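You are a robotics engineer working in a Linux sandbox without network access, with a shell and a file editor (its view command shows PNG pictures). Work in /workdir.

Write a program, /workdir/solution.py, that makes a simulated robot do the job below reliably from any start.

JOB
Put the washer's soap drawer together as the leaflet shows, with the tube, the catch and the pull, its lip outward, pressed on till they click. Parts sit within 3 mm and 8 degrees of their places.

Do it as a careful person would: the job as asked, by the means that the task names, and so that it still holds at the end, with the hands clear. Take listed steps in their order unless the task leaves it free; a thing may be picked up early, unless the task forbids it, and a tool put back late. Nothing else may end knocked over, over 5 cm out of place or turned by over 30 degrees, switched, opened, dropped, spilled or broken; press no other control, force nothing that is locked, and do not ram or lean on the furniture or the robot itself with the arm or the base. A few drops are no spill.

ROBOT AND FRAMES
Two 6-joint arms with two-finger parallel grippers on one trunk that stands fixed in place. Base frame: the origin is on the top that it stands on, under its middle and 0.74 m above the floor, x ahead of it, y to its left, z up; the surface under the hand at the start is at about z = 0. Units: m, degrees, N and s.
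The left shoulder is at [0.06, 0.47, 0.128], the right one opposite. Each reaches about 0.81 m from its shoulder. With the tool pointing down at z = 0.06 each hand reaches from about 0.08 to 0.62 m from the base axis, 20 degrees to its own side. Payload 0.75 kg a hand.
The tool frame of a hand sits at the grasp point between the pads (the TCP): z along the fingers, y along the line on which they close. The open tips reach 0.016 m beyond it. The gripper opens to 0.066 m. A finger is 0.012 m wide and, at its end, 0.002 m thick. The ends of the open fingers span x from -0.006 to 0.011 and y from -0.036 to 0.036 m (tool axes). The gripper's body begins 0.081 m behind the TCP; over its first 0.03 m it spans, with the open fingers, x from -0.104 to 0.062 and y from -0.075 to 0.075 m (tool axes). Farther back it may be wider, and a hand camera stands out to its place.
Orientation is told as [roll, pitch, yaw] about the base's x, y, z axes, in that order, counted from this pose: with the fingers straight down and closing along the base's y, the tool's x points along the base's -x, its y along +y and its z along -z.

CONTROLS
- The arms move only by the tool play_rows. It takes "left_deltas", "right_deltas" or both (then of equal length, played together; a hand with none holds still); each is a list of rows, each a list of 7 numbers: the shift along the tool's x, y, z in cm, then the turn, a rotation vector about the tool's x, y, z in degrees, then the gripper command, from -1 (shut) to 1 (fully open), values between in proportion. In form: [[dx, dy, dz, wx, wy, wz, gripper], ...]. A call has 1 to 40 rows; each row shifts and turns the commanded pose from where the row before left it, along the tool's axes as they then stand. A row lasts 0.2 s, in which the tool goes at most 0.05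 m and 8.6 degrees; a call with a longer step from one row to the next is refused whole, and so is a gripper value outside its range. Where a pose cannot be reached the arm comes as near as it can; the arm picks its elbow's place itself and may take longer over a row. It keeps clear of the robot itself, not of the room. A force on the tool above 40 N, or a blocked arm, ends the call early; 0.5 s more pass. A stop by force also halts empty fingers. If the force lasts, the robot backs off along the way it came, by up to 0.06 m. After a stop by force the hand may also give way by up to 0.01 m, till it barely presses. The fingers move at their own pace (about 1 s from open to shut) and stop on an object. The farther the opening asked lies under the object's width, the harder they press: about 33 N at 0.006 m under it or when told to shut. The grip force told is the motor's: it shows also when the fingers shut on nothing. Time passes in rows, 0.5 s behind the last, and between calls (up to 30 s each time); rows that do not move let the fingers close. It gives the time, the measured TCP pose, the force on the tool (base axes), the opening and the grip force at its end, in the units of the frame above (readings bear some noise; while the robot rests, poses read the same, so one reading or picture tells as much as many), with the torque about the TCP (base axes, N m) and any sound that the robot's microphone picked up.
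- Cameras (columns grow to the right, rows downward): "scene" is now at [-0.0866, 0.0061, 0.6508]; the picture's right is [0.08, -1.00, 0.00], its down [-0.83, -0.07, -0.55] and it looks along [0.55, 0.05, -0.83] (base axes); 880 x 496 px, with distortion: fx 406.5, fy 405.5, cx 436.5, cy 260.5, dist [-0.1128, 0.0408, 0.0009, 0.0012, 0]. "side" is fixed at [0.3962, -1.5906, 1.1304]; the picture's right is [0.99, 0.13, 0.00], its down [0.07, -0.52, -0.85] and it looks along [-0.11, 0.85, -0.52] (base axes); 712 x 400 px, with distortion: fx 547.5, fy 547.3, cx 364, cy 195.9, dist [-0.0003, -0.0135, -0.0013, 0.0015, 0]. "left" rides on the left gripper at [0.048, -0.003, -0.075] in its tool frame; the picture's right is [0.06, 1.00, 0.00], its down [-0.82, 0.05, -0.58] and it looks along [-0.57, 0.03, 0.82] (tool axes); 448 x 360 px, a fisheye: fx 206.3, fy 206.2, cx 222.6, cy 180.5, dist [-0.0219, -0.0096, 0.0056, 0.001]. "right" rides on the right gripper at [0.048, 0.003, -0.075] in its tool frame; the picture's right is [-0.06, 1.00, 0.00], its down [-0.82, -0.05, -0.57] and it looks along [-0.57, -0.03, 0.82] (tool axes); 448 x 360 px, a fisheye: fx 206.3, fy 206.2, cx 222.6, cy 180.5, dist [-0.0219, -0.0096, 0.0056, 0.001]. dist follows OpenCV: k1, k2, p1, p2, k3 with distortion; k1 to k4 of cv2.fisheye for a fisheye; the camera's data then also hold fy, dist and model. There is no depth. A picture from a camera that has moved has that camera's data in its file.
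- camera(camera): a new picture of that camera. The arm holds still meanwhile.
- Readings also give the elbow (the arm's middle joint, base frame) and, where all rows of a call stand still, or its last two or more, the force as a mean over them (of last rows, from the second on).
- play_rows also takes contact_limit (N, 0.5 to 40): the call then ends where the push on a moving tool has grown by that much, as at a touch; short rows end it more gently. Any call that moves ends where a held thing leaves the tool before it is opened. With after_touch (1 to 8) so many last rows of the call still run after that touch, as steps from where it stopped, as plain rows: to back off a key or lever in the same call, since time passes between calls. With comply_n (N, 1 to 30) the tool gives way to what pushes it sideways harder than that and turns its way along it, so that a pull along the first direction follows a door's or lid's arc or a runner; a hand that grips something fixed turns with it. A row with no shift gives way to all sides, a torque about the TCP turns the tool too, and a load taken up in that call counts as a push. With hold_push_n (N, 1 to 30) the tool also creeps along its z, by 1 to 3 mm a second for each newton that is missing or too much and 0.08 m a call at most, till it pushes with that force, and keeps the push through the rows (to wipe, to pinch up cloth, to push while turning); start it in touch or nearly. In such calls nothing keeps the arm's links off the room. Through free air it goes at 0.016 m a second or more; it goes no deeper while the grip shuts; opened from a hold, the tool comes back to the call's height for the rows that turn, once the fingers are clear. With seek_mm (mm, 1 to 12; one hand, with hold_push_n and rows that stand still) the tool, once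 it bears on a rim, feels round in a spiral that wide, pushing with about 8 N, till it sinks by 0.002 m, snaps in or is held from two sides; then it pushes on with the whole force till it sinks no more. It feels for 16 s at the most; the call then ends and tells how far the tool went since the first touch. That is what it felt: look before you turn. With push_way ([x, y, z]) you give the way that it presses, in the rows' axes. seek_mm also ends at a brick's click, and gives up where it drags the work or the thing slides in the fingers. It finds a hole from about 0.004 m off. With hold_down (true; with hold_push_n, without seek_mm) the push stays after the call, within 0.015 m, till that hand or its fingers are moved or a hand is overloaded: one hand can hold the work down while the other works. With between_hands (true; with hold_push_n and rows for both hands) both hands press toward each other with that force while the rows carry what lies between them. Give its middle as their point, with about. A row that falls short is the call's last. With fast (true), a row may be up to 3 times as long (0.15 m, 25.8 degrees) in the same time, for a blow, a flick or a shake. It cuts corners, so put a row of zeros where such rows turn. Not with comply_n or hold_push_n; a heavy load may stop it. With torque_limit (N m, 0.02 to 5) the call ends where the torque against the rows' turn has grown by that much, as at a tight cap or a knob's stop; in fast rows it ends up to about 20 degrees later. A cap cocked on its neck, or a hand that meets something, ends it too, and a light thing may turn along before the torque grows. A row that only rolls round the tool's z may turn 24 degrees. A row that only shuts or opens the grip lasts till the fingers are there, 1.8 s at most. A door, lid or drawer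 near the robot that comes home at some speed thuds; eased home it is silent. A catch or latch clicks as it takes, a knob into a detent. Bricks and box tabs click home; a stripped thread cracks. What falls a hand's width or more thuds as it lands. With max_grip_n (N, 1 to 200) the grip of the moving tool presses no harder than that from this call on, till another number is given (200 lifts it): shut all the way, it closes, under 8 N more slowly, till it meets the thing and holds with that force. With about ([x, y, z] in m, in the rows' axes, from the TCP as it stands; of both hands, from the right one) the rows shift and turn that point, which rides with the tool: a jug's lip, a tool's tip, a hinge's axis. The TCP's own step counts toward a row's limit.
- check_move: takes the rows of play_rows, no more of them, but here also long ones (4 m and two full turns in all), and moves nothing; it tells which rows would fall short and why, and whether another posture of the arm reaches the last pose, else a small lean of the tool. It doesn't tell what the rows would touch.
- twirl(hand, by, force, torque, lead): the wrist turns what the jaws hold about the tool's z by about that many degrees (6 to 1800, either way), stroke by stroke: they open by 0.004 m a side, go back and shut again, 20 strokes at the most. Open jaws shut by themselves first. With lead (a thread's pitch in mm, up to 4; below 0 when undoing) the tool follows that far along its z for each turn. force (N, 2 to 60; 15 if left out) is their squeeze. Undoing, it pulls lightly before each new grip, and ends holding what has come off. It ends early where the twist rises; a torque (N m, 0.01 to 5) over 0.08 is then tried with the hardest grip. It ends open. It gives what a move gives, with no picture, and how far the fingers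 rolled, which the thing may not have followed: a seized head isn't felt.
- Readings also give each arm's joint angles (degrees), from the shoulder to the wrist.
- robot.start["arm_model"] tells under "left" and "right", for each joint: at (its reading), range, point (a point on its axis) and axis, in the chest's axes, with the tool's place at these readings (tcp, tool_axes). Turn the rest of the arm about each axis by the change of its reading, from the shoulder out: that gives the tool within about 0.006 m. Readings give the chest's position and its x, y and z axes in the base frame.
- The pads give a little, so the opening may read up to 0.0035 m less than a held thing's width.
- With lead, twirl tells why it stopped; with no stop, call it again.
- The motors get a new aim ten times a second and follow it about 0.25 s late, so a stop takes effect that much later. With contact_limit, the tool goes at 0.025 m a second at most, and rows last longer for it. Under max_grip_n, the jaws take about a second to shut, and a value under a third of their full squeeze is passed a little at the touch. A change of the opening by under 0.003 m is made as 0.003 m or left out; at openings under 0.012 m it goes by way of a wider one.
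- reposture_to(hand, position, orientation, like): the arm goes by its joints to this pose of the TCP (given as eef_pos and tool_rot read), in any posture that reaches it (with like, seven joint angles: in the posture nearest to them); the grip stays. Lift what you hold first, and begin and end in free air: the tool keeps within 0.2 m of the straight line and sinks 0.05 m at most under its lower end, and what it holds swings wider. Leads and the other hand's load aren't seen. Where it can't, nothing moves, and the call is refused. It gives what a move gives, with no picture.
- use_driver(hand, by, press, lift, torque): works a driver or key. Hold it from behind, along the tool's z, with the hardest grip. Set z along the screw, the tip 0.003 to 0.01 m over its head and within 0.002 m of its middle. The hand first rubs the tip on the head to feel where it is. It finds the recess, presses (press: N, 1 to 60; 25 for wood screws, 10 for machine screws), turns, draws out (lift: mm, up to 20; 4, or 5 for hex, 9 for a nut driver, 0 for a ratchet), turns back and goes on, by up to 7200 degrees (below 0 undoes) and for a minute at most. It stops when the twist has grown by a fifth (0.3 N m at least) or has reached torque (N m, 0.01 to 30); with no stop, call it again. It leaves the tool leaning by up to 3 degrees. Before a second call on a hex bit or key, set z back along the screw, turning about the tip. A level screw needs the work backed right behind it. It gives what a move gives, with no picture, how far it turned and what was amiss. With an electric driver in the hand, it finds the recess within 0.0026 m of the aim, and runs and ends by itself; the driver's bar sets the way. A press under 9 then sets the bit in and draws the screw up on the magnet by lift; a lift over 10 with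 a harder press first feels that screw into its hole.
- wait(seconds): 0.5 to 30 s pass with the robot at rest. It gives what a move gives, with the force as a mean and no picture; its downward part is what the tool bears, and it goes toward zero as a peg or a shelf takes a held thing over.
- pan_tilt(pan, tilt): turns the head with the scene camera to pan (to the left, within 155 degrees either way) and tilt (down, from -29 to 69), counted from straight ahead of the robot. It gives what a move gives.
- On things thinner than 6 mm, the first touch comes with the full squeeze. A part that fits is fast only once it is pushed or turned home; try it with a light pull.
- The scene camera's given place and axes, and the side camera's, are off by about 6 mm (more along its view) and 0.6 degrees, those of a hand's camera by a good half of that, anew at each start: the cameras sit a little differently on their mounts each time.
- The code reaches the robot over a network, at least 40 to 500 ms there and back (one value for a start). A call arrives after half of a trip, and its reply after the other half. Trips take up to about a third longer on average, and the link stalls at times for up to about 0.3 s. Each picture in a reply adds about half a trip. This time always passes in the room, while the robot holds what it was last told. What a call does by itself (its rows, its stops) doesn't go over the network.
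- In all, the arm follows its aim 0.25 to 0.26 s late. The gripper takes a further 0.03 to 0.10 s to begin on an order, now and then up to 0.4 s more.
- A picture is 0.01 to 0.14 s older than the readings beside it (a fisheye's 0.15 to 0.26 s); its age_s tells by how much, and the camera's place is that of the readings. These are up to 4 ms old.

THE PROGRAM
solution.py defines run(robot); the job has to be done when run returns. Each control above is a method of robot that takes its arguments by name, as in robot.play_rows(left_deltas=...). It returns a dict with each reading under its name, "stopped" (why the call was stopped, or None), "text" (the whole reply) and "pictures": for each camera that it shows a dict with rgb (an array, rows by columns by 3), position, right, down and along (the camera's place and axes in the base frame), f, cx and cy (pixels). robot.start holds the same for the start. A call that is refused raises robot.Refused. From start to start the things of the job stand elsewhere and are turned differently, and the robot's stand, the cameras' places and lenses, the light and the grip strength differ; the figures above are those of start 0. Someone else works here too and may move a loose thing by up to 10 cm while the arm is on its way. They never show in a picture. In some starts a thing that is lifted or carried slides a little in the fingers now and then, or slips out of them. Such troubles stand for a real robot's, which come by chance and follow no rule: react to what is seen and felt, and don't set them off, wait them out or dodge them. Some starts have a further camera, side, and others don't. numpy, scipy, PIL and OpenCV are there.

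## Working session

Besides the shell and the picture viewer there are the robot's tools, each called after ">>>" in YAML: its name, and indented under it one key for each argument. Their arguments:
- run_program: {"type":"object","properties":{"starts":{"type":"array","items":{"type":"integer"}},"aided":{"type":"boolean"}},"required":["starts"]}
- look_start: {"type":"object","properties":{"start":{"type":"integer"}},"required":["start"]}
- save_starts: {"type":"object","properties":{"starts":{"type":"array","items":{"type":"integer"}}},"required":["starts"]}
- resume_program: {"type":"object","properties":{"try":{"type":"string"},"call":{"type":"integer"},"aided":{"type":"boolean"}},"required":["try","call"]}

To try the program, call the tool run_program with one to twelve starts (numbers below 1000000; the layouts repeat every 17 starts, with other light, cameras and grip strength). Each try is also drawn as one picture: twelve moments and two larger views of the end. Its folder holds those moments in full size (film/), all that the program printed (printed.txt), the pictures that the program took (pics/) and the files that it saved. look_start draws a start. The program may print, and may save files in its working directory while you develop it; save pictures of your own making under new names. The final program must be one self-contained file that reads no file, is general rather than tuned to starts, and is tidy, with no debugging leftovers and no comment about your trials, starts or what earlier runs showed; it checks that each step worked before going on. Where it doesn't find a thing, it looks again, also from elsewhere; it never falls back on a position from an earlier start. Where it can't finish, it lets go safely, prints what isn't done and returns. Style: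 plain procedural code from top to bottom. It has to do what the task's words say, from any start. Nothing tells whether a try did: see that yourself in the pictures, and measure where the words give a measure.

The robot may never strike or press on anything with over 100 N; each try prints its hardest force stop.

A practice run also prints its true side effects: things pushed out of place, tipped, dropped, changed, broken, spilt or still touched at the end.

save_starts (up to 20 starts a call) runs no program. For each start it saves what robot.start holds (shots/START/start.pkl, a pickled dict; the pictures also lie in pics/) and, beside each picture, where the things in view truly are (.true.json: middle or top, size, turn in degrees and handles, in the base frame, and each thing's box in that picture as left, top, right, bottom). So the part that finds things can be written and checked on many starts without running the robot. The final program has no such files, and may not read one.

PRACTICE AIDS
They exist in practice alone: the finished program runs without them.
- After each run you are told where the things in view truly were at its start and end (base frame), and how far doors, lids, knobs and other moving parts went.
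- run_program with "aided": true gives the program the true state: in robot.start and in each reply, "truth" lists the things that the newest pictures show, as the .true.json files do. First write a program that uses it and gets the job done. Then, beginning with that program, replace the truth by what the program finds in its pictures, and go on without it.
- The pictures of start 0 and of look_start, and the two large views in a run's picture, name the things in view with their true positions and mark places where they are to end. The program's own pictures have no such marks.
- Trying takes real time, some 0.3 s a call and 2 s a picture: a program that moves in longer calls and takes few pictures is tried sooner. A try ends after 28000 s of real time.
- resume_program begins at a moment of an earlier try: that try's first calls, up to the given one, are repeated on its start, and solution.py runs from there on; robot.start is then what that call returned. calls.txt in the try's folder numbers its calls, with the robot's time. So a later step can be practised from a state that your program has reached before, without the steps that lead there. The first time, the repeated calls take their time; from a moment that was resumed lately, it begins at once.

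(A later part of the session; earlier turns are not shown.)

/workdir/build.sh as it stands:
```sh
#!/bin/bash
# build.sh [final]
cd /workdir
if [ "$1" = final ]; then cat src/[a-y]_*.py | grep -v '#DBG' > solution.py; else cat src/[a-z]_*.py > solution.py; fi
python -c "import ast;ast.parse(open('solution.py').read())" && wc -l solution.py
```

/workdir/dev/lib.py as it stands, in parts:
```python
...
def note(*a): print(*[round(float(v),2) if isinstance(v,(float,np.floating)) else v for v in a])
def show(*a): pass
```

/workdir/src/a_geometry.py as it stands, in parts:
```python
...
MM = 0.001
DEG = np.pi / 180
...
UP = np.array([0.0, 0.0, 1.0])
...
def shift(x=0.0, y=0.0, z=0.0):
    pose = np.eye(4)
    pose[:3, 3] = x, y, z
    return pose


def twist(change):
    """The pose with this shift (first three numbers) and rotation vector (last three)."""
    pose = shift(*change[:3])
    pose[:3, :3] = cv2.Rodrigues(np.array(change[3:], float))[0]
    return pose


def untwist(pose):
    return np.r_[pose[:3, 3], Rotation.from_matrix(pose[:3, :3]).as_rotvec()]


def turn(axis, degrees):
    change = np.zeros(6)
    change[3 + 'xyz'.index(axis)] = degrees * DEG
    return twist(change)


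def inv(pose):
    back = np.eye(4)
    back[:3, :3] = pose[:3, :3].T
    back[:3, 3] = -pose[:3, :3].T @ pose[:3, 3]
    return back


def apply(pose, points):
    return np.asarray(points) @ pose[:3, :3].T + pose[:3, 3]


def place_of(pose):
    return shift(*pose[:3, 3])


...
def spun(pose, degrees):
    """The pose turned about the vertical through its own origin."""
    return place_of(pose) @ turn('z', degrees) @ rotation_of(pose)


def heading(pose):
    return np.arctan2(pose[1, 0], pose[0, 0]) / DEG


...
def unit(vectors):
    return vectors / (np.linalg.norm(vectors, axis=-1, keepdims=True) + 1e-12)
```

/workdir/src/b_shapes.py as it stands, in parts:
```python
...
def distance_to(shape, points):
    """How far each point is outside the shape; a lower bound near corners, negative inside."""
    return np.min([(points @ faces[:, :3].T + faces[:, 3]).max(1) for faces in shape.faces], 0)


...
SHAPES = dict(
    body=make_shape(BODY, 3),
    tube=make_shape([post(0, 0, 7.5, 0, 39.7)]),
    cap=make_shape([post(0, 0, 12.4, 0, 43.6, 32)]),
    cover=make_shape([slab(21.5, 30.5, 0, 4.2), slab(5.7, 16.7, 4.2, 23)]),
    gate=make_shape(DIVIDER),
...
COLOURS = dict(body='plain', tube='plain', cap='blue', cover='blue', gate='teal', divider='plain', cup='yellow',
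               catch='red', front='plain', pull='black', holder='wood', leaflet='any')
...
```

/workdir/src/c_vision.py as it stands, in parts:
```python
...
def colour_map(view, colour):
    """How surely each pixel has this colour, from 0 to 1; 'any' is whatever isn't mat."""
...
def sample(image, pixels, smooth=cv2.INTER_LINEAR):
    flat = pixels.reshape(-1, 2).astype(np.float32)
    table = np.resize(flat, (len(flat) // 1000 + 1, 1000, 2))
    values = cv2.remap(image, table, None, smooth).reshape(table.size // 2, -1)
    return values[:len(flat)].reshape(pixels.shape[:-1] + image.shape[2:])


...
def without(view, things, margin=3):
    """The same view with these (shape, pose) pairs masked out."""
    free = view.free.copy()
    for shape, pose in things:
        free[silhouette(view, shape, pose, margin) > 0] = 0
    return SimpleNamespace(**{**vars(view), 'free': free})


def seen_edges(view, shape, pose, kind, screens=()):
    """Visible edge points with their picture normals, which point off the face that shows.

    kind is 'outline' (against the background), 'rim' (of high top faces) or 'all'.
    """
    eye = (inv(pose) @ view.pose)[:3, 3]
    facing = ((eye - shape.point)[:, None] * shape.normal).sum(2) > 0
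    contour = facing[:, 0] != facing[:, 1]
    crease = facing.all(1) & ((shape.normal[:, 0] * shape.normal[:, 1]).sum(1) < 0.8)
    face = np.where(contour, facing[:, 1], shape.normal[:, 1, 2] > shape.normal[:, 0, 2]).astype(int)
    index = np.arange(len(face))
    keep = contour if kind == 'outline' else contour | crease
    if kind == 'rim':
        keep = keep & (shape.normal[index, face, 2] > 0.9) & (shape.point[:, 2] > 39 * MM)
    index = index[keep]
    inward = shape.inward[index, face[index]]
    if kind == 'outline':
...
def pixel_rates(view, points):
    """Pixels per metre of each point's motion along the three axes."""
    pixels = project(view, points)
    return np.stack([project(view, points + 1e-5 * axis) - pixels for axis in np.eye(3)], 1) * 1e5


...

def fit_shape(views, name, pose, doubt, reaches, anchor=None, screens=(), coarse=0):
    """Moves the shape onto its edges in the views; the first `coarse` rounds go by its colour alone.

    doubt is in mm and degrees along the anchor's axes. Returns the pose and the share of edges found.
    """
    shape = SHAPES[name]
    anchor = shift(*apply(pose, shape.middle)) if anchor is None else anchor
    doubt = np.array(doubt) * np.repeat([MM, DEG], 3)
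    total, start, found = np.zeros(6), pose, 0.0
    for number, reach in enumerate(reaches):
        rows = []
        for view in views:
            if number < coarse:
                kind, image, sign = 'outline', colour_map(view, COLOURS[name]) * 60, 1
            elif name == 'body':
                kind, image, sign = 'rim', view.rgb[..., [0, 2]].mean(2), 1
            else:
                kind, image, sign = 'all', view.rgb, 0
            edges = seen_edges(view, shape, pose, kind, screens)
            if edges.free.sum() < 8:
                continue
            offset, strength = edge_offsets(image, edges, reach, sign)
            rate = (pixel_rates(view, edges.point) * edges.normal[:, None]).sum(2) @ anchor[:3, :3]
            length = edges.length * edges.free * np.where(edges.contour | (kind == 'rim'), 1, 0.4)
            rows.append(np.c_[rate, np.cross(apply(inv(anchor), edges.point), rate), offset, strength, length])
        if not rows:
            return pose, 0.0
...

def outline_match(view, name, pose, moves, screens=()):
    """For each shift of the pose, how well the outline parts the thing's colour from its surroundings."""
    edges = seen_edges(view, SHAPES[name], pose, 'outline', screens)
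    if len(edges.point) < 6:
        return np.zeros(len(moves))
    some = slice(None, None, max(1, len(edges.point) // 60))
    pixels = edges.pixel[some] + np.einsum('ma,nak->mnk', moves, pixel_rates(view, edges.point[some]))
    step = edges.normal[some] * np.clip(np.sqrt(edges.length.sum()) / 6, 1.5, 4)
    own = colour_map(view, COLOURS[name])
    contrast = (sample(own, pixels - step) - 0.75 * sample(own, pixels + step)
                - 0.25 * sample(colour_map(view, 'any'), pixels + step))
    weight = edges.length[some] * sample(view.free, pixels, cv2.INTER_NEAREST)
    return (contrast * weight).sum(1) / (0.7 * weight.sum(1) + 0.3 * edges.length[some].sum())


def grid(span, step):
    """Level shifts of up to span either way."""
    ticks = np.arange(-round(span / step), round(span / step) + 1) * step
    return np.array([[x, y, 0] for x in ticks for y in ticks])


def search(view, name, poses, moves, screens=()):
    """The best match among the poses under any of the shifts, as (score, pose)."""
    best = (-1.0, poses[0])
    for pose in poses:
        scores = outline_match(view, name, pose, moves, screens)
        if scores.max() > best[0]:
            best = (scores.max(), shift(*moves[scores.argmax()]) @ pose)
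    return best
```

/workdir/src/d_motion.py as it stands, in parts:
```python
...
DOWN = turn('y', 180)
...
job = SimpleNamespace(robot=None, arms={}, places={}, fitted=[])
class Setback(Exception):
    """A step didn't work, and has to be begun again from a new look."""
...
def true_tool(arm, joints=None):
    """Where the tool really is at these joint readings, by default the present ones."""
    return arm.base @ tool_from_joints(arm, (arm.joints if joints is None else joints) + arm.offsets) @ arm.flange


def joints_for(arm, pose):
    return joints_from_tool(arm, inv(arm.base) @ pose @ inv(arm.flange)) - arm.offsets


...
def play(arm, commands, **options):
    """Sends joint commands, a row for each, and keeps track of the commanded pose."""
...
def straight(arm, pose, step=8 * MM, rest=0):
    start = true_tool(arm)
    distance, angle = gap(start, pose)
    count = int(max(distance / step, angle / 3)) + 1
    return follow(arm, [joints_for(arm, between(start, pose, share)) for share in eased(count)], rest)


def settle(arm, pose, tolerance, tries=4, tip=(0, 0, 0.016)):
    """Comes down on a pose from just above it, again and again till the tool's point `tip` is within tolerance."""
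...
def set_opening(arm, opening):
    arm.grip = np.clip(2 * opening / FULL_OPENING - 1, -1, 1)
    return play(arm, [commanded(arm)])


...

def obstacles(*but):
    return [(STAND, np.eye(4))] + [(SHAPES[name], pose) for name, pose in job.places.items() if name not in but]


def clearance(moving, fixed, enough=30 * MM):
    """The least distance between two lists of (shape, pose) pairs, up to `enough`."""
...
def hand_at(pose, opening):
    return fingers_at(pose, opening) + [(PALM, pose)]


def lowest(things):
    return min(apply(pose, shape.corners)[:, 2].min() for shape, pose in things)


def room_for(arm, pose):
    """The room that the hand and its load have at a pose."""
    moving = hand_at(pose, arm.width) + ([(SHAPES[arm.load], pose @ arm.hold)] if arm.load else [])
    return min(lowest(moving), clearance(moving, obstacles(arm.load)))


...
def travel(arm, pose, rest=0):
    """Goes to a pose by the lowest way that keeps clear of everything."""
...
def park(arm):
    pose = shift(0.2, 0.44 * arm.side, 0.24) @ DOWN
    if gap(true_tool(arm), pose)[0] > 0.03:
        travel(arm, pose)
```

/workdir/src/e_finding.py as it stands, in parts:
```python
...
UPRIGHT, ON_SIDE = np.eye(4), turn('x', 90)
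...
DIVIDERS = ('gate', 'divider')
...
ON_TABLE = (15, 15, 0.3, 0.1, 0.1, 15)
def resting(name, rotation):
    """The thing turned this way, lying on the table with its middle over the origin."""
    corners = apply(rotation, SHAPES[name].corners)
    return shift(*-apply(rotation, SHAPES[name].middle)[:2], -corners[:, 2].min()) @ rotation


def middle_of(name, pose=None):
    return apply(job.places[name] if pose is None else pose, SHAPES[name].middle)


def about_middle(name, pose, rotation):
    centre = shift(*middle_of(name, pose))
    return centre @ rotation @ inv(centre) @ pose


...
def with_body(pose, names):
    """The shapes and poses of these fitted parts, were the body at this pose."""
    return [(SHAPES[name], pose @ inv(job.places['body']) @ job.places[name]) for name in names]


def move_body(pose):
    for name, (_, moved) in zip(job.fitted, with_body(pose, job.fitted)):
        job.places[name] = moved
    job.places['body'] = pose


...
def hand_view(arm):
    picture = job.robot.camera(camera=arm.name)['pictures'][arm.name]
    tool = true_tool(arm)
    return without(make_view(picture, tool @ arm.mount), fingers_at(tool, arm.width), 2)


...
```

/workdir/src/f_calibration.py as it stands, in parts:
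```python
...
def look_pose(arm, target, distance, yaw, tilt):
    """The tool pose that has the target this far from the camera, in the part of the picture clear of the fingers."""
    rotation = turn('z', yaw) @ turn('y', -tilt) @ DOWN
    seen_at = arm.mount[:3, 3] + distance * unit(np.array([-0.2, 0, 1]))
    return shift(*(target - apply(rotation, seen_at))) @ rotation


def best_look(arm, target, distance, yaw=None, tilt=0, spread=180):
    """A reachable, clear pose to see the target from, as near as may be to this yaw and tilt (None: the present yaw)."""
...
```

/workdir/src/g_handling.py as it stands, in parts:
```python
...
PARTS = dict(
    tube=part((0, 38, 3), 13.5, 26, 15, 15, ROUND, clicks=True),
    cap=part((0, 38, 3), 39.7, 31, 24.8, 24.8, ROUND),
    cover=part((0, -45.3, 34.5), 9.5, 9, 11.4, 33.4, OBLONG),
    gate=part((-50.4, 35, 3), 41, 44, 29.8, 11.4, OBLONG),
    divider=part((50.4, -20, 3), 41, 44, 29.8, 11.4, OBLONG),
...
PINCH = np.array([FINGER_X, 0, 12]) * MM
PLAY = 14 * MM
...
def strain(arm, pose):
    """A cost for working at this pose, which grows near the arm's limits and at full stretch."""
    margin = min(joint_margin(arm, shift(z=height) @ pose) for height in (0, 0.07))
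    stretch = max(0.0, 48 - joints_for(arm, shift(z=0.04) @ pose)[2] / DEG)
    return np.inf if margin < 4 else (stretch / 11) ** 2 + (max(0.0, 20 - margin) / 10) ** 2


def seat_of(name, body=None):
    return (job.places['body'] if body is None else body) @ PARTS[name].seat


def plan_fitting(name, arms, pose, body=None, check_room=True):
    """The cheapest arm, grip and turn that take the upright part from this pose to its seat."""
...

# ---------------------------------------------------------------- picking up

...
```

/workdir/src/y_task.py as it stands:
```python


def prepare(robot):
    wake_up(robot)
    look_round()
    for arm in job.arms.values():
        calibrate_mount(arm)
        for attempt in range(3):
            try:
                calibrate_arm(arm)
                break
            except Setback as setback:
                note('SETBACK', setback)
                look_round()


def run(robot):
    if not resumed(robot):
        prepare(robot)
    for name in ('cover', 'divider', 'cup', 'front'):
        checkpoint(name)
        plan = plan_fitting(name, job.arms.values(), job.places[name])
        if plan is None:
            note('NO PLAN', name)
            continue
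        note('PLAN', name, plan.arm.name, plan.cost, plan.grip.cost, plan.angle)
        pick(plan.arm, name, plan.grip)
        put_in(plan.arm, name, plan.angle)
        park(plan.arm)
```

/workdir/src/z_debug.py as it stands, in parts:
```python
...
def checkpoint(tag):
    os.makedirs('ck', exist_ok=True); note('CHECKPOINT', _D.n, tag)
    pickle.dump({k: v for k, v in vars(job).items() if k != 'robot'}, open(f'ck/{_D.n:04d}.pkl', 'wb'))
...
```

View /workdir/pics/m.png

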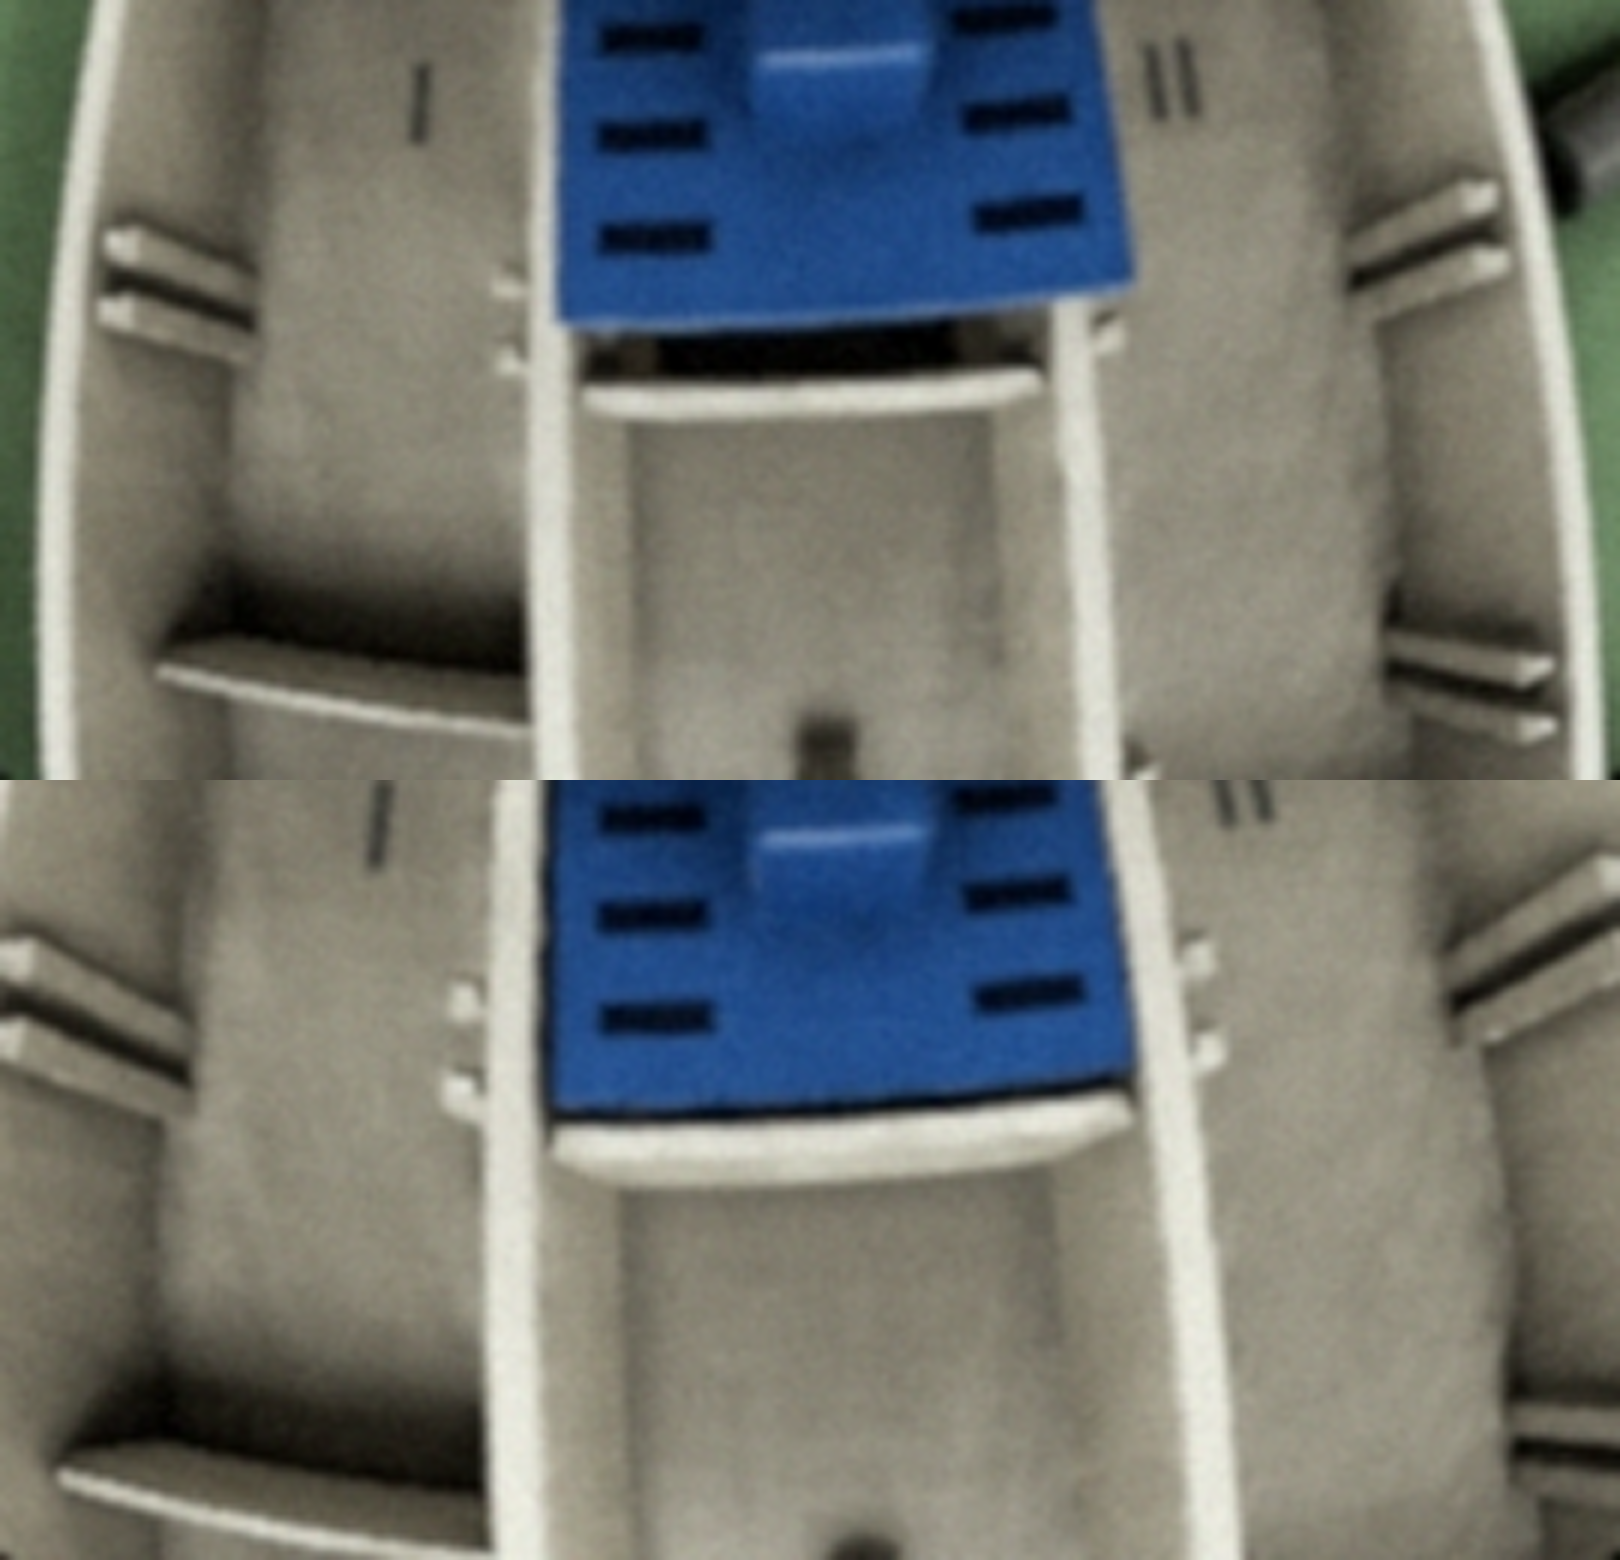

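```bash
cd /workdir; python - <<'EOF'
p='/workdir/src/c_vision.py'; s=open(p).read()
s=s.replace("""    facing = ((eye - shape.point)[:, None] * shape.normal).sum(2) > 0
    contour = facing[:, 0] != facing[:, 1]
    crease = facing.all(1) & (""","""    slant = (unit(eye - shape.point)[:, None] * shape.normal).sum(2)
    facing = slant > 0
    contour = facing[:, 0] != facing[:, 1]
    crease = (slant > 0.1).all(1) & (""")
s=s.replace("""def fit_shape(views,""","""def evidence(view, name):
    \"\"\"Which edges of a thing to go by, in what image, and whether their inside has to be the brighter.\"\"\"
    return ('rim', view.rgb[..., [0, 2]].mean(2), 1) if name == 'body' else ('all', view.rgb, 0)


def fit_shape(views,""")
s=s.replace("""            if number < coarse:
                kind, image, sign = 'outline', colour_map(view, COLOURS[name]) * 60, 1
            elif name == 'body':
                kind, image, sign = 'rim', view.rgb[..., [0, 2]].mean(2), 1
            else:
                kind, image, sign = 'all', view.rgb, 0
""","""            by_colour = 'outline', colour_map(view, COLOURS[name]) * 60, 1
            kind, image, sign = by_colour if number < coarse else evidence(view, name)
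""")
i=s.index("def outline_match"); j=s.index("def grid(")
s=s[:i]+'''def moved_edges(view, edges, moves, count):
    """About `count` of the edge points under each shift, with their normals and their shares of the whole."""
    some = slice(None, None, max(1, len(edges.point) // count))
    pixels = edges.pixel[some] + np.einsum('ma,nak->mnk', moves, pixel_rates(view, edges.point[some]))
    weight = edges.length[some] * sample(view.free, pixels, cv2.INTER_NEAREST)
    return pixels, edges.normal[some], weight / (0.7 * weight.sum(1, keepdims=True) + 0.3 * edges.length[some].sum())


def outline_match(view, name, pose, moves, screens=()):
    """For each shift of the pose, how well the outline parts the thing's colour from its surroundings."""
    edges = seen_edges(view, SHAPES[name], pose, 'outline', screens)
    if len(edges.point) < 6:
        return np.zeros(len(moves))
    pixels, normal, share = moved_edges(view, edges, moves, 60)
    step = normal * np.clip(np.sqrt(edges.length.sum()) / 6, 1.5, 4)
    own = colour_map(view, COLOURS[name])
    contrast = (sample(own, pixels - step) - 0.75 * sample(own, pixels + step)
                - 0.25 * sample(colour_map(view, 'any'), pixels + step))
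    return (contrast * share).sum(1)


def edge_match(view, name, pose, moves, screens=()):
    """For each shift of the pose, how much of the thing's edges lies on steps in the picture."""
    kind, image, sign = evidence(view, name)
    edges = seen_edges(view, SHAPES[name], pose, kind, screens)
    if len(edges.point) < 6:
        return np.zeros(len(moves))
    pixels, normal, share = moved_edges(view, edges, moves, 160)
    drop = sample(image, pixels - 1.3 * normal) - sample(image, pixels + 1.3 * normal)
    return (np.tanh((drop if sign else np.linalg.norm(drop, axis=2)) / 35) * share).sum(1)


'''+s[j:]
s=s.replace("def search(view, name, poses, moves, screens=()):","def search(view, name, poses, moves, screens=(), match=outline_match):")
s=s.replace("scores = outline_match(view, name, pose, moves, screens)","scores = match(view, name, pose, moves, screens)")
open(p,'w').write(s)

p='/workdir/src/d_motion.py'; s=open(p).read()
s=s.replace("""def obstacles(*but):""","""def load_of(arm, pose):
    return [(SHAPES[arm.load], pose @ arm.hold)] if arm.load else []


def obstacles(*but):""")
s=s.replace("moving = hand_at(pose, arm.width) + ([(SHAPES[arm.load], pose @ arm.hold)] if arm.load else [])","moving = hand_at(pose, arm.width) + load_of(arm, pose)")
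open(p,'w').write(s)

p='/workdir/src/g_handling.py'; s=open(p).read()
i=s.index("# ---------------------------------------------------------------- picking up")
s=s[:i]+'''def has_room(name, pose, opening, margin):
    hand = hand_at(pose, opening)
    return lowest(hand) > 2 * MM and clearance(hand, obstacles(name)) > margin


def slanted_grips(name, now, then):
    """Grips half way between two of the part's axes: the one that points up now, and the one that will."""
    shape, across = SHAPES[name], np.cross(now, then)
    point = shape.middle + 2.5 * MM * now + max(np.ptp(shape.corners @ then) / 2 - 10 * MM, 2.5 * MM) * then
    for slant in (45, 40, 50, 35, 55):
        ahead = -np.cos(slant * DEG) * now - np.sin(slant * DEG) * then
        for side in (1, -1):
            pose = shift(*point)
            pose[:3, :3] = np.c_[np.cross(side * across, ahead), side * across, ahead]
            yield SimpleNamespace(pose=pose @ shift(*-PINCH), width=np.ptp(shape.corners @ across), cost=abs(slant - 45) / 10)


def free_spots(name, rest, arms):
    """Clear places on the table for a part, those near it and well within the arms' reach first."""
    spots = grid(0.4, 0.02) + [0.25, 0, 0]
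    reach = np.array([np.linalg.norm(spots[:, :2] - arm.shoulder[:2], axis=1) for arm in arms])
    cost = (np.linalg.norm(spots - middle_of(name), axis=1) / 0.1 + ((np.abs(reach - 0.35) - 0.05).clip(0) ** 2).sum(0) / 0.06 ** 2)
    room = np.min([distance_to(shape, apply(inv(pose), spots + 4 * MM * UP)) for shape, pose in obstacles(name)], 0)
    radius = np.linalg.norm(apply(resting(name, rest), SHAPES[name].corners)[:, :2], axis=1).max()
    good = (room > radius + 0.045) & (spots[:, 0] > 0.06) & (spots[:, 0] < 0.45) & (reach.max(0) < 0.56)
    return spots[good][np.argsort(cost[good])]


def plan_moving(name, ways, rest, then_fine, next_arms=()):
    """An arm, a grip and a place on the table where the part, resting that way, is fine for the next step."""
    pose = job.places[name]
    starts = [(grip.cost + strain(arm, pose @ grip.pose), arm, grip) for arm in job.arms.values() for grip in ways]
    starts = [(cost, arm, grip) for cost, arm, grip in sorted(starts, key=lambda start: start[0])
              if cost < np.inf and has_room(name, pose @ grip.pose, grip.width + PLAY, 3 * MM)]
    for cost, arm, grip in starts[:8]:
        first_roll = joints_for(arm, pose @ grip.pose)[5]
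        for spot in free_spots(name, rest, [arm, *next_arms])[:12]:
            ends = [shift(*spot) @ turn('z', angle) @ resting(name, rest) for angle in range(0, 360, 20)]
            costs = [strain(arm, end @ grip.pose) + abs(joints_for(arm, end @ grip.pose)[3]) +
                     abs(joints_for(arm, end @ grip.pose)[5] - first_roll) / 4 for end in ends]
            for index in np.argsort(costs)[:6]:
                end = ends[index]
                if costs[index] < 9 and has_room(name, end @ grip.pose, grip.width + PLAY, 10 * MM) and then_fine(end):
                    return SimpleNamespace(arm=arm, grip=grip, end=end, cost=cost + costs[index])
    return None


# ---------------------------------------------------------------- picking up

def screens_for(name):
    return [(SHAPES[other], pose) for other, pose in job.places.items()
            if other != name and np.linalg.norm(middle_of(other) - middle_of(name)) < 0.15]


def sight(arm, name, earlier=(), span=0.03):
    """Looks for a thing near where it should be, and corrects its place."""
    view, pose, screens = hand_view(arm), job.places[name], screens_for(name)
    angles = (0, -6, 6, -12, 12) if span > 0.01 else (0,)
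    score, pose = search(view, name, [about_middle(name, pose, turn('z', angle)) for angle in angles], grid(span, 2 * MM), screens)
    pose = fit_shape([view], name, pose, ON_TABLE, (6, 4), screens=screens, coarse=2)[0]
    lean = 3 if name in DIVIDERS else 0.4
    pose, found = fit_shape([*earlier, view], name, pose, (5, 5, 3 if earlier else 0.3, lean, lean, 8), (4, 3, 2, 2), screens=screens)
    show(view, [(name, pose)], f'sight {name} {score:.2f} {found:.2f}')  #DBG
    note('sight', name, (pose - job.places[name])[:3, 3] / MM, pose[:3, 3] / MM, heading(pose), score, found)  #DBG
    if score < 0.35:
        raise Setback(f'the {name} is not where it was')
    job.places[name] = pose
    return view


def check_hold(arm, doubt):
    """Measures how the load sits in the fingers, and gives the view."""
    view, tool = hand_view(arm), true_tool(arm)
    pose, found = fit_shape([view], arm.load, tool @ arm.hold, doubt, (4, 3, 2, 2), anchor=tool @ shift(*PINCH))
    show(view, [(arm.load, pose)], f'hold {arm.load} {found:.2f}')  #DBG
    note('hold', arm.load, untwist(shift(*-PINCH) @ inv(tool) @ pose @ inv(arm.hold) @ shift(*PINCH)) / np.repeat([MM, DEG], 3), arm.width / MM, found)  #DBG
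    return view, inv(tool) @ pose


def pick(arm, name, grip):
    """Measures the thing from two sides, grips it and lifts it."""
    arm.grip = 1.0
    yaw = heading(job.places[name] @ grip.pose @ DOWN)
    aside = min((yaw + 90, yaw - 90), key=lambda angle: abs(joints_for(arm, look_pose(arm, middle_of(name), 0.16, angle, 10))[5]))
    travel(arm, best_look(arm, middle_of(name), 0.16, aside, 10), 2)
    first = sight(arm, name)
    travel(arm, shift(z=0.032) @ job.places[name] @ grip.pose, 2)
    sight(arm, name, [first], 0.006)
    set_opening(arm, grip.width + PLAY)
    pose = job.places[name] @ grip.pose
    settle(arm, shift(z=0.02) @ pose, 2 * MM, 2)
    straight(arm, shift(z=0.005) @ pose, 5 * MM)
    settle(arm, pose, 1.0 * MM, 3)
    before = true_tool(arm)  #DBG
    set_opening(arm, 0)
    note('gripped', arm.width / MM, grip.width / MM, untwist(inv(before) @ true_tool(arm)) / np.repeat([MM, DEG], 3))  #DBG
    if abs(arm.width - grip.width) > 5 * MM:
        raise Setback(f'the fingers missed the {name}')
    miss = untwist(shift(*-PINCH) @ inv(true_tool(arm)) @ pose @ shift(*PINCH))
    arm.load, arm.hold = name, shift(*PINCH) @ twist(miss * [1, 0, 1, 0, 1, 0]) @ shift(*-PINCH) @ inv(grip.pose)
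    note('miss', miss / np.repeat([MM, DEG], 3))  #DBG
    straight(arm, shift(z=0.03) @ true_tool(arm), rest=1)
    arm.hold = check_hold(arm, (0.8, 0.5, 0.4, 1, 1, 1.5))[1]


def let_go(arm, extra):
    job.places[arm.load] = true_tool(arm) @ arm.hold
    arm.load = None
    set_opening(arm, arm.width + extra)
    straight(arm, shift(z=0.04) @ true_tool(arm))


def put_down(arm, end):
    pose = end @ inv(arm.hold)
    travel(arm, shift(z=0.035) @ pose, 1)
    check_hold(arm, (0.8, 0.5, 0.4, 1, 1, 1.5))
    settle(arm, shift(z=0.012) @ pose, 2 * MM, 2)
    settle(arm, shift(z=0.004) @ pose, 1.5 * MM, 2)
    straight(arm, shift(z=-0.001) @ pose, 2 * MM, 1)
    note('put down', untwist(inv(end) @ true_tool(arm) @ arm.hold) / np.repeat([MM, DEG], 3))  #DBG
    name = arm.load
    let_go(arm, PLAY)
    job.places[name] = end


def stand_up(name):
    now = job.places[name][2, :3].round()
    plan = plan_moving(name, list(slanted_grips(name, now, UP)), UPRIGHT, lambda end: plan_fitting(name, job.arms.values(), end))
    note('STAND', name, plan.arm.name, plan.cost, plan.end[:3, 3], joints_for(plan.arm, job.places[name] @ plan.grip.pose) / DEG, joints_for(plan.arm, plan.end @ plan.grip.pose) / DEG)  #DBG
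    pick(plan.arm, name, plan.grip)
    put_down(plan.arm, plan.end)


# ---------------------------------------------------------------- putting in

def sight_body(arm, view, near):
    """Corrects the body's place from a view of its rim; from near by only a part of it shows."""
    screens = with_body(job.places['body'], job.fitted)
    view = without(view, load_of(arm, true_tool(arm)), 4)
    pose = job.places['body']
    if not near:
        pose = search(view, 'body', [spun(pose, angle) for angle in np.arange(-6, 7, 1.5)], grid(0.016, MM), screens, edge_match)[1]
    doubt = (0.7, 0.7, 0.3, 0.1, 0.1, 0.5) if near else (3, 3, 1.5, 0.2, 0.2, 2)
    pose, found = fit_shape([view], 'body', pose, doubt, (4, 3, 2, 2), anchor=place_of(pose) @ shift(z=0.044), screens=screens)
    show(view, [('body', pose)], f'body {found:.2f}')  #DBG
    note('body', near, untwist(inv(job.places['body']) @ pose) / np.repeat([MM, DEG], 3), found)  #DBG
    if found < 0.5:
        raise Setback('the body is not where it was')
    move_body(shift(*pose[:3, 3]) @ turn('z', heading(pose)))


def put_in(arm, name, angle):
    spec = PARTS[name]

    def tool_at(height):
        return seat_of(name) @ shift(z=height) @ turn('z', angle) @ inv(arm.hold)

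    def offset():
        return untwist(inv(seat_of(name)) @ true_tool(arm) @ arm.hold @ turn('z', -angle)) / np.repeat([MM, DEG], 3)

    tip, loose = arm.hold[:3, 3], (1.5, 0.5, 1, 1, 4, 1.5)
    travel(arm, best_look(arm, middle_of('body'), 0.21, heading(tool_at(0) @ DOWN)), 2)
    sight_body(arm, check_hold(arm, loose)[0], False)
    travel(arm, tool_at(max(spec.entry + 0.02, 0.064 - spec.seat[2, 3])))
    straight(arm, tool_at(spec.entry + 0.014))
    settle(arm, tool_at(spec.entry + 0.008), 1.5 * MM, 2, tip)
    sight_body(arm, check_hold(arm, loose)[0], True)
    settle(arm, tool_at(spec.entry + 0.003), 0.6 * MM, 4, tip)
    note('hover', offset())  #DBG
    straight(arm, tool_at(max(spec.entry - 0.007, 0)), 2 * MM, 1)
    note('peck', offset(), arm.force)  #DBG
    check_hold(arm, loose)
    straight(arm, tool_at(-0.001), 3 * MM, 1)
    note('down', offset(), arm.force)  #DBG
    check_hold(arm, loose)
    if spec.clicks:
        for depth in range(4, 34, 4):
            reply = play(arm, [joints_for(arm, tool_at(-depth * MM)) + arm.sag] * 2)
            note('press', depth, offset(), arm.force)  #DBG
            if 'click' in reply['text']:
                break
        straight(arm, tool_at(0), 2 * MM, 1)
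        note('eased', offset(), arm.force)  #DBG
        check_hold(arm, loose)
    let_go(arm, 7 * MM)
    job.places[name] = seat_of(name) @ turn('z', angle)
    job.fitted.append(name)
    arm.grip = 1.0
    travel(arm, best_look(arm, middle_of('body'), 0.19), 2)
    view = hand_view(arm)
    sight_body(arm, view, False)
    pose, found = fit_shape([view], name, job.places[name], (2, 2, 3, 3, 3, 3), (5, 3, 2, 2), screens=screens_for(name))
    show(view, [(name, pose)], f'seated {name} {found:.2f}')  #DBG
    note('seated', name, untwist(inv(seat_of(name)) @ pose @ turn('z', -angle)) / np.repeat([MM, DEG], 3), found)  #DBG
'''
open(p,'w').write(s)
p='/workdir/src/y_task.py'; s=open(p).read()
s=s.replace("for name in ('cover', 'divider', 'cup', 'front'):\n        checkpoint(name)\n","""for name in PARTS:
        if name in job.fitted:
            continue
        checkpoint(name)
        if job.places[name][2, 2] < 0.5:
            stand_up(name)
            checkpoint(name + ' stood')
""")
s=s.replace("""        pick(plan.arm, name, plan.grip)
        put_in(plan.arm, name, plan.angle)
        park(plan.arm)""","""        park(job.arms['left' if plan.arm.name == 'right' else 'right'])
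        pick(plan.arm, name, plan.grip)
        put_in(plan.arm, name, plan.angle)""")
open(p,'w').write(s)
EOF
./build.sh; cat > dev/t.py <<'EOF'
exec(open('dev/lib.py').read())
for s in (0,2,4,5):
  d=pickle.load(open(f'runs/009_start{s}/raw/0049.pkl','rb')); job.arms=d['arms']; job.places=d['places']
  for name in ('tube','catch'):
   for flip in (0,180):
    t0=time.time(); job.places[name]=about_middle(name,job.places[name],turn('z',flip))
    now = job.places[name][2, :3].round()
    plan = plan_moving(name, list(slanted_grips(name, now, UP)), UPRIGHT, lambda end: True)
    print(s,name,flip,plan and (plan.arm.name,round(plan.cost,1),plan.end[:3,3],joints_for(plan.arm, job.places[name] @ plan.grip.pose) / DEG, joints_for(plan.arm, plan.end @ plan.grip.pose) / DEG),round(time.time()-t0,1))
EOF
python dev/t.py
```

```text
1263 solution.py
0 tube 0 None 0.0
0 tube 180 ('right', np.float64(2.5), array([ 0.31, -0.14,  0.  ]), array([ 46.68,  41.03,  85.5 ,  23.21,  24.07, 136.96]), array([ 73.32,  51.46,  72.4 , -47.01,  95.02, 131.84])) 0.2
0 catch 0 None 0.0
0 catch 180 ('right', np.float64(0.8), array([ 0.27, -0.1 ,  0.  ]), array([ 73.76,  32.14, 107.04, -83.48,  32.56, 110.17]), array([43.75, 53.45, 66.98, 31.  , 92.19, 40.29])) 0.1
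2 tube 0 None 0.0
2 tube 180 ('right', np.float64(2.2), array([ 0.21, -0.1 ,  0.  ]), array([  77.4 ,   19.26,  128.87, -112.61,   23.63,  137.61]), array([ 84.34,  48.67,  72.26, -30.18,  94.02, -37.47])) 0.1
2 catch 0 ('right', np.float64(1.0), array([ 0.07, -0.18,  0.  ]), array([  61.95,   24.6 ,  119.91,   46.03,   65.91, -144.25]), array([109.33,  35.85, 100.71, -27.53,  82.27, -26.45])) 0.1
2 catch 180 ('right', np.float64(0.9), array([ 0.09, -0.18,  0.  ]), array([118.5 ,  28.17, 113.63, -38.05,  71.86, 147.64]), array([72.46, 41.13, 90.73, 16.12, 91.49, 16.53])) 0.1
4 tube 0 ('right', np.float64(1.8), array([ 0.25, -0.22,  0.  ]), array([49.99, 45.23, 81.  ,  3.3 , 93.2 ,  8.55]), array([  33.75,   38.62,   94.16,   30.36,   88.17, -147.14])) 0.0
4 tube 180 ('right', np.float64(3.6), array([ 0.25, -0.22,  0.  ]), array([  64.84,    6.76,  148.54, -137.54,   22.44,  156.97]), array([ 29.93,  30.67, 105.66,  37.25,  74.3 ,  40.84])) 0.0
4 catch 0 ('right', np.float64(0.0), array([ 0.37, -0.22,  0.  ]), array([ 39.43,  22.08,  87.81,  -1.62,  61.52, 140.  ]), array([ 40.47,  22.19,  87.65,  -1.62,  61.58, 140.  ])) 0.0
4 catch 180 ('right', np.float64(0.0), array([ 0.37, -0.22,  0.  ]), array([ 39.43,  22.08,  87.81,  -1.62,  61.52, 140.  ]), array([ 40.47,  22.19,  87.65,  -1.62,  61.58, 140.  ])) 0.0
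5 tube 0 ('right', np.float64(1.2), array([ 0.19, -0.22,  0.  ]), array([  23.7 ,   12.51,  139.28,   72.87,   50.96, -145.45]), array([41.91, 35.44, 95.89, 27.06, 89.92, 20.4 ])) 0.1
5 tube 180 None 0.2
5 catch 0 ('right', np.float64(2.9), array([ 0.31, -0.36,  0.  ]), array([ 63.95,  13.72, 130.38,  27.9 ,  67.36,  20.2 ]), array([ 58.66,  20.83, 136.58, -71.27,  59.16, 150.26])) 0.1
5 catch 180 ('right', np.float64(1.6), array([ 0.31, -0.4 ,  0.  ]), array([142.81,   8.1 , 145.62, -41.47,  61.98, 150.41]), array([-2.23, 37.05, 97.5 , 24.39, 88.01, 16.43])) 0.3
```

```bash
cd /workdir; python - <<'EOF'
p='/workdir/src/g_handling.py'; s=open(p).read()
s=s.replace("""    now = job.places[name][2, :3].round()
    plan = plan_moving(name, list(slanted_grips(name, now, UP)), UPRIGHT, lambda end: plan_fitting(name, job.arms.values(), end))
""","""    for flip in (0, 180):
        job.places[name] = about_middle(name, job.places[name], turn('z', flip))
        now = job.places[name][2, :3].round()
        plan = plan_moving(name, list(slanted_grips(name, now, UP)), UPRIGHT, lambda end: plan_fitting(name, job.arms.values(), end))
        if plan:
            break
""")
open(p,'w').write(s)
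EOF
./build.sh; cat > dev/n.sh <<'EOF'
#!/bin/bash
# n.sh run [from-pattern] : condensed notes
sed -n "/${2:-CHECKPOINT}/,\$p" /workdir/runs/$1/notes.txt | grep -vE "^(left|right|chest|head|clock)|shown|${3:-settle|travel}" | sed 's/  */ /g; s/\[ /[/g' | cut -c1-260
EOF
chmod +x dev/n.sh
```

```text
1267 solution.py
```

>>> run_program:
  starts: [5]
  aided: true

```text
start 5: the program ran to its end; ended at 590 s after 323 calls; force stops 1, the hardest at 41 N; side effects: sd catch is still touched; picture: runs/012_start5/film.png
truly, at the start (base frame, m): soap drawer body middle [0.154, -0.039, 0.022], turned 93.0 degrees; siphon cap middle [0.053, -0.205, 0.022], turned 111.0 degrees; softener cover middle [0.271, -0.247, 0.012], turned -110.0 degrees; liquid gate middle [0.283, 0.039, 0.033], turned -90.0 degrees; soak divider middle [0.336, 0.039, 0.033], turned -90.0 degrees; bleach cup middle [0.392, -0.321, 0.027], turned -67.0 degrees; drawer front middle [0.059, 0.146, 0.032], turned -85.0 degrees; siphon tube middle [0.182, -0.226, 0.008], turned 109.0 degrees; release catch middle [0.04, -0.289, 0.008], turned -68.0 degrees; drawer pull middle [0.241, 0.275, 0.007], turned -117.0 degrees; soap drawer leaflet middle [0.5, 0.067, 0.133], turned -91.0 degrees
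truly, at the end (base frame, m): soap drawer body middle [0.157, -0.036, 0.022], turned 91.0 degrees; siphon cap middle [0.125, -0.036, 0.034], turned 124.0 degrees; softener cover middle [0.207, -0.034, 0.047], turned -89.0 degrees; liquid gate middle [0.128, -0.086, 0.032], turned -89.0 degrees; soak divider middle [0.181, 0.015, 0.032], turned -89.0 degrees; bleach cup middle [0.11, 0.014, 0.045], turned 1.0 degrees; drawer front middle [0.059, 0.146, 0.032], turned -85.0 degrees; siphon tube middle [0.124, -0.036, 0.024], turned 35.0 degrees; release catch middle [0.072, -0.037, 0.054], turned -87.0 degrees; drawer pull middle [0.241, 0.275, 0.007], turned -117.0 degrees; divider holder middle [0.306, 0.04, 0.011], turned -91.0 degrees; soap drawer leaflet middle [0.5, 0.067, 0.133], turned -91.0 degrees
last):
  File "solution.py", line 1265, in run
    try: _run(_Proxy(robot))
         ~~~~^^^^^^^^^^^^^^^
  File "solution.py", line 1220, in run
    put_in(plan.arm, name, plan.angle)
    ~~~~~~^^^^^^^^^^^^^^^^^^^^^^^^^^^^
  File "solution.py", line 1170, in put_in
    reply = play(arm, [joints_for(arm, tool_at(-depth * MM)) + arm.sag] * 2)
  File "solution.py", line 525, in play
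    raise Setback(reply['stopped'])
<run_path>.Setback: stopped in row 2 (right hand): the force on the tool passed its limit at 41 N (the readings are from after the stop); the commanded pose is now the measured one

real 794 cpu 46 calls 323
```

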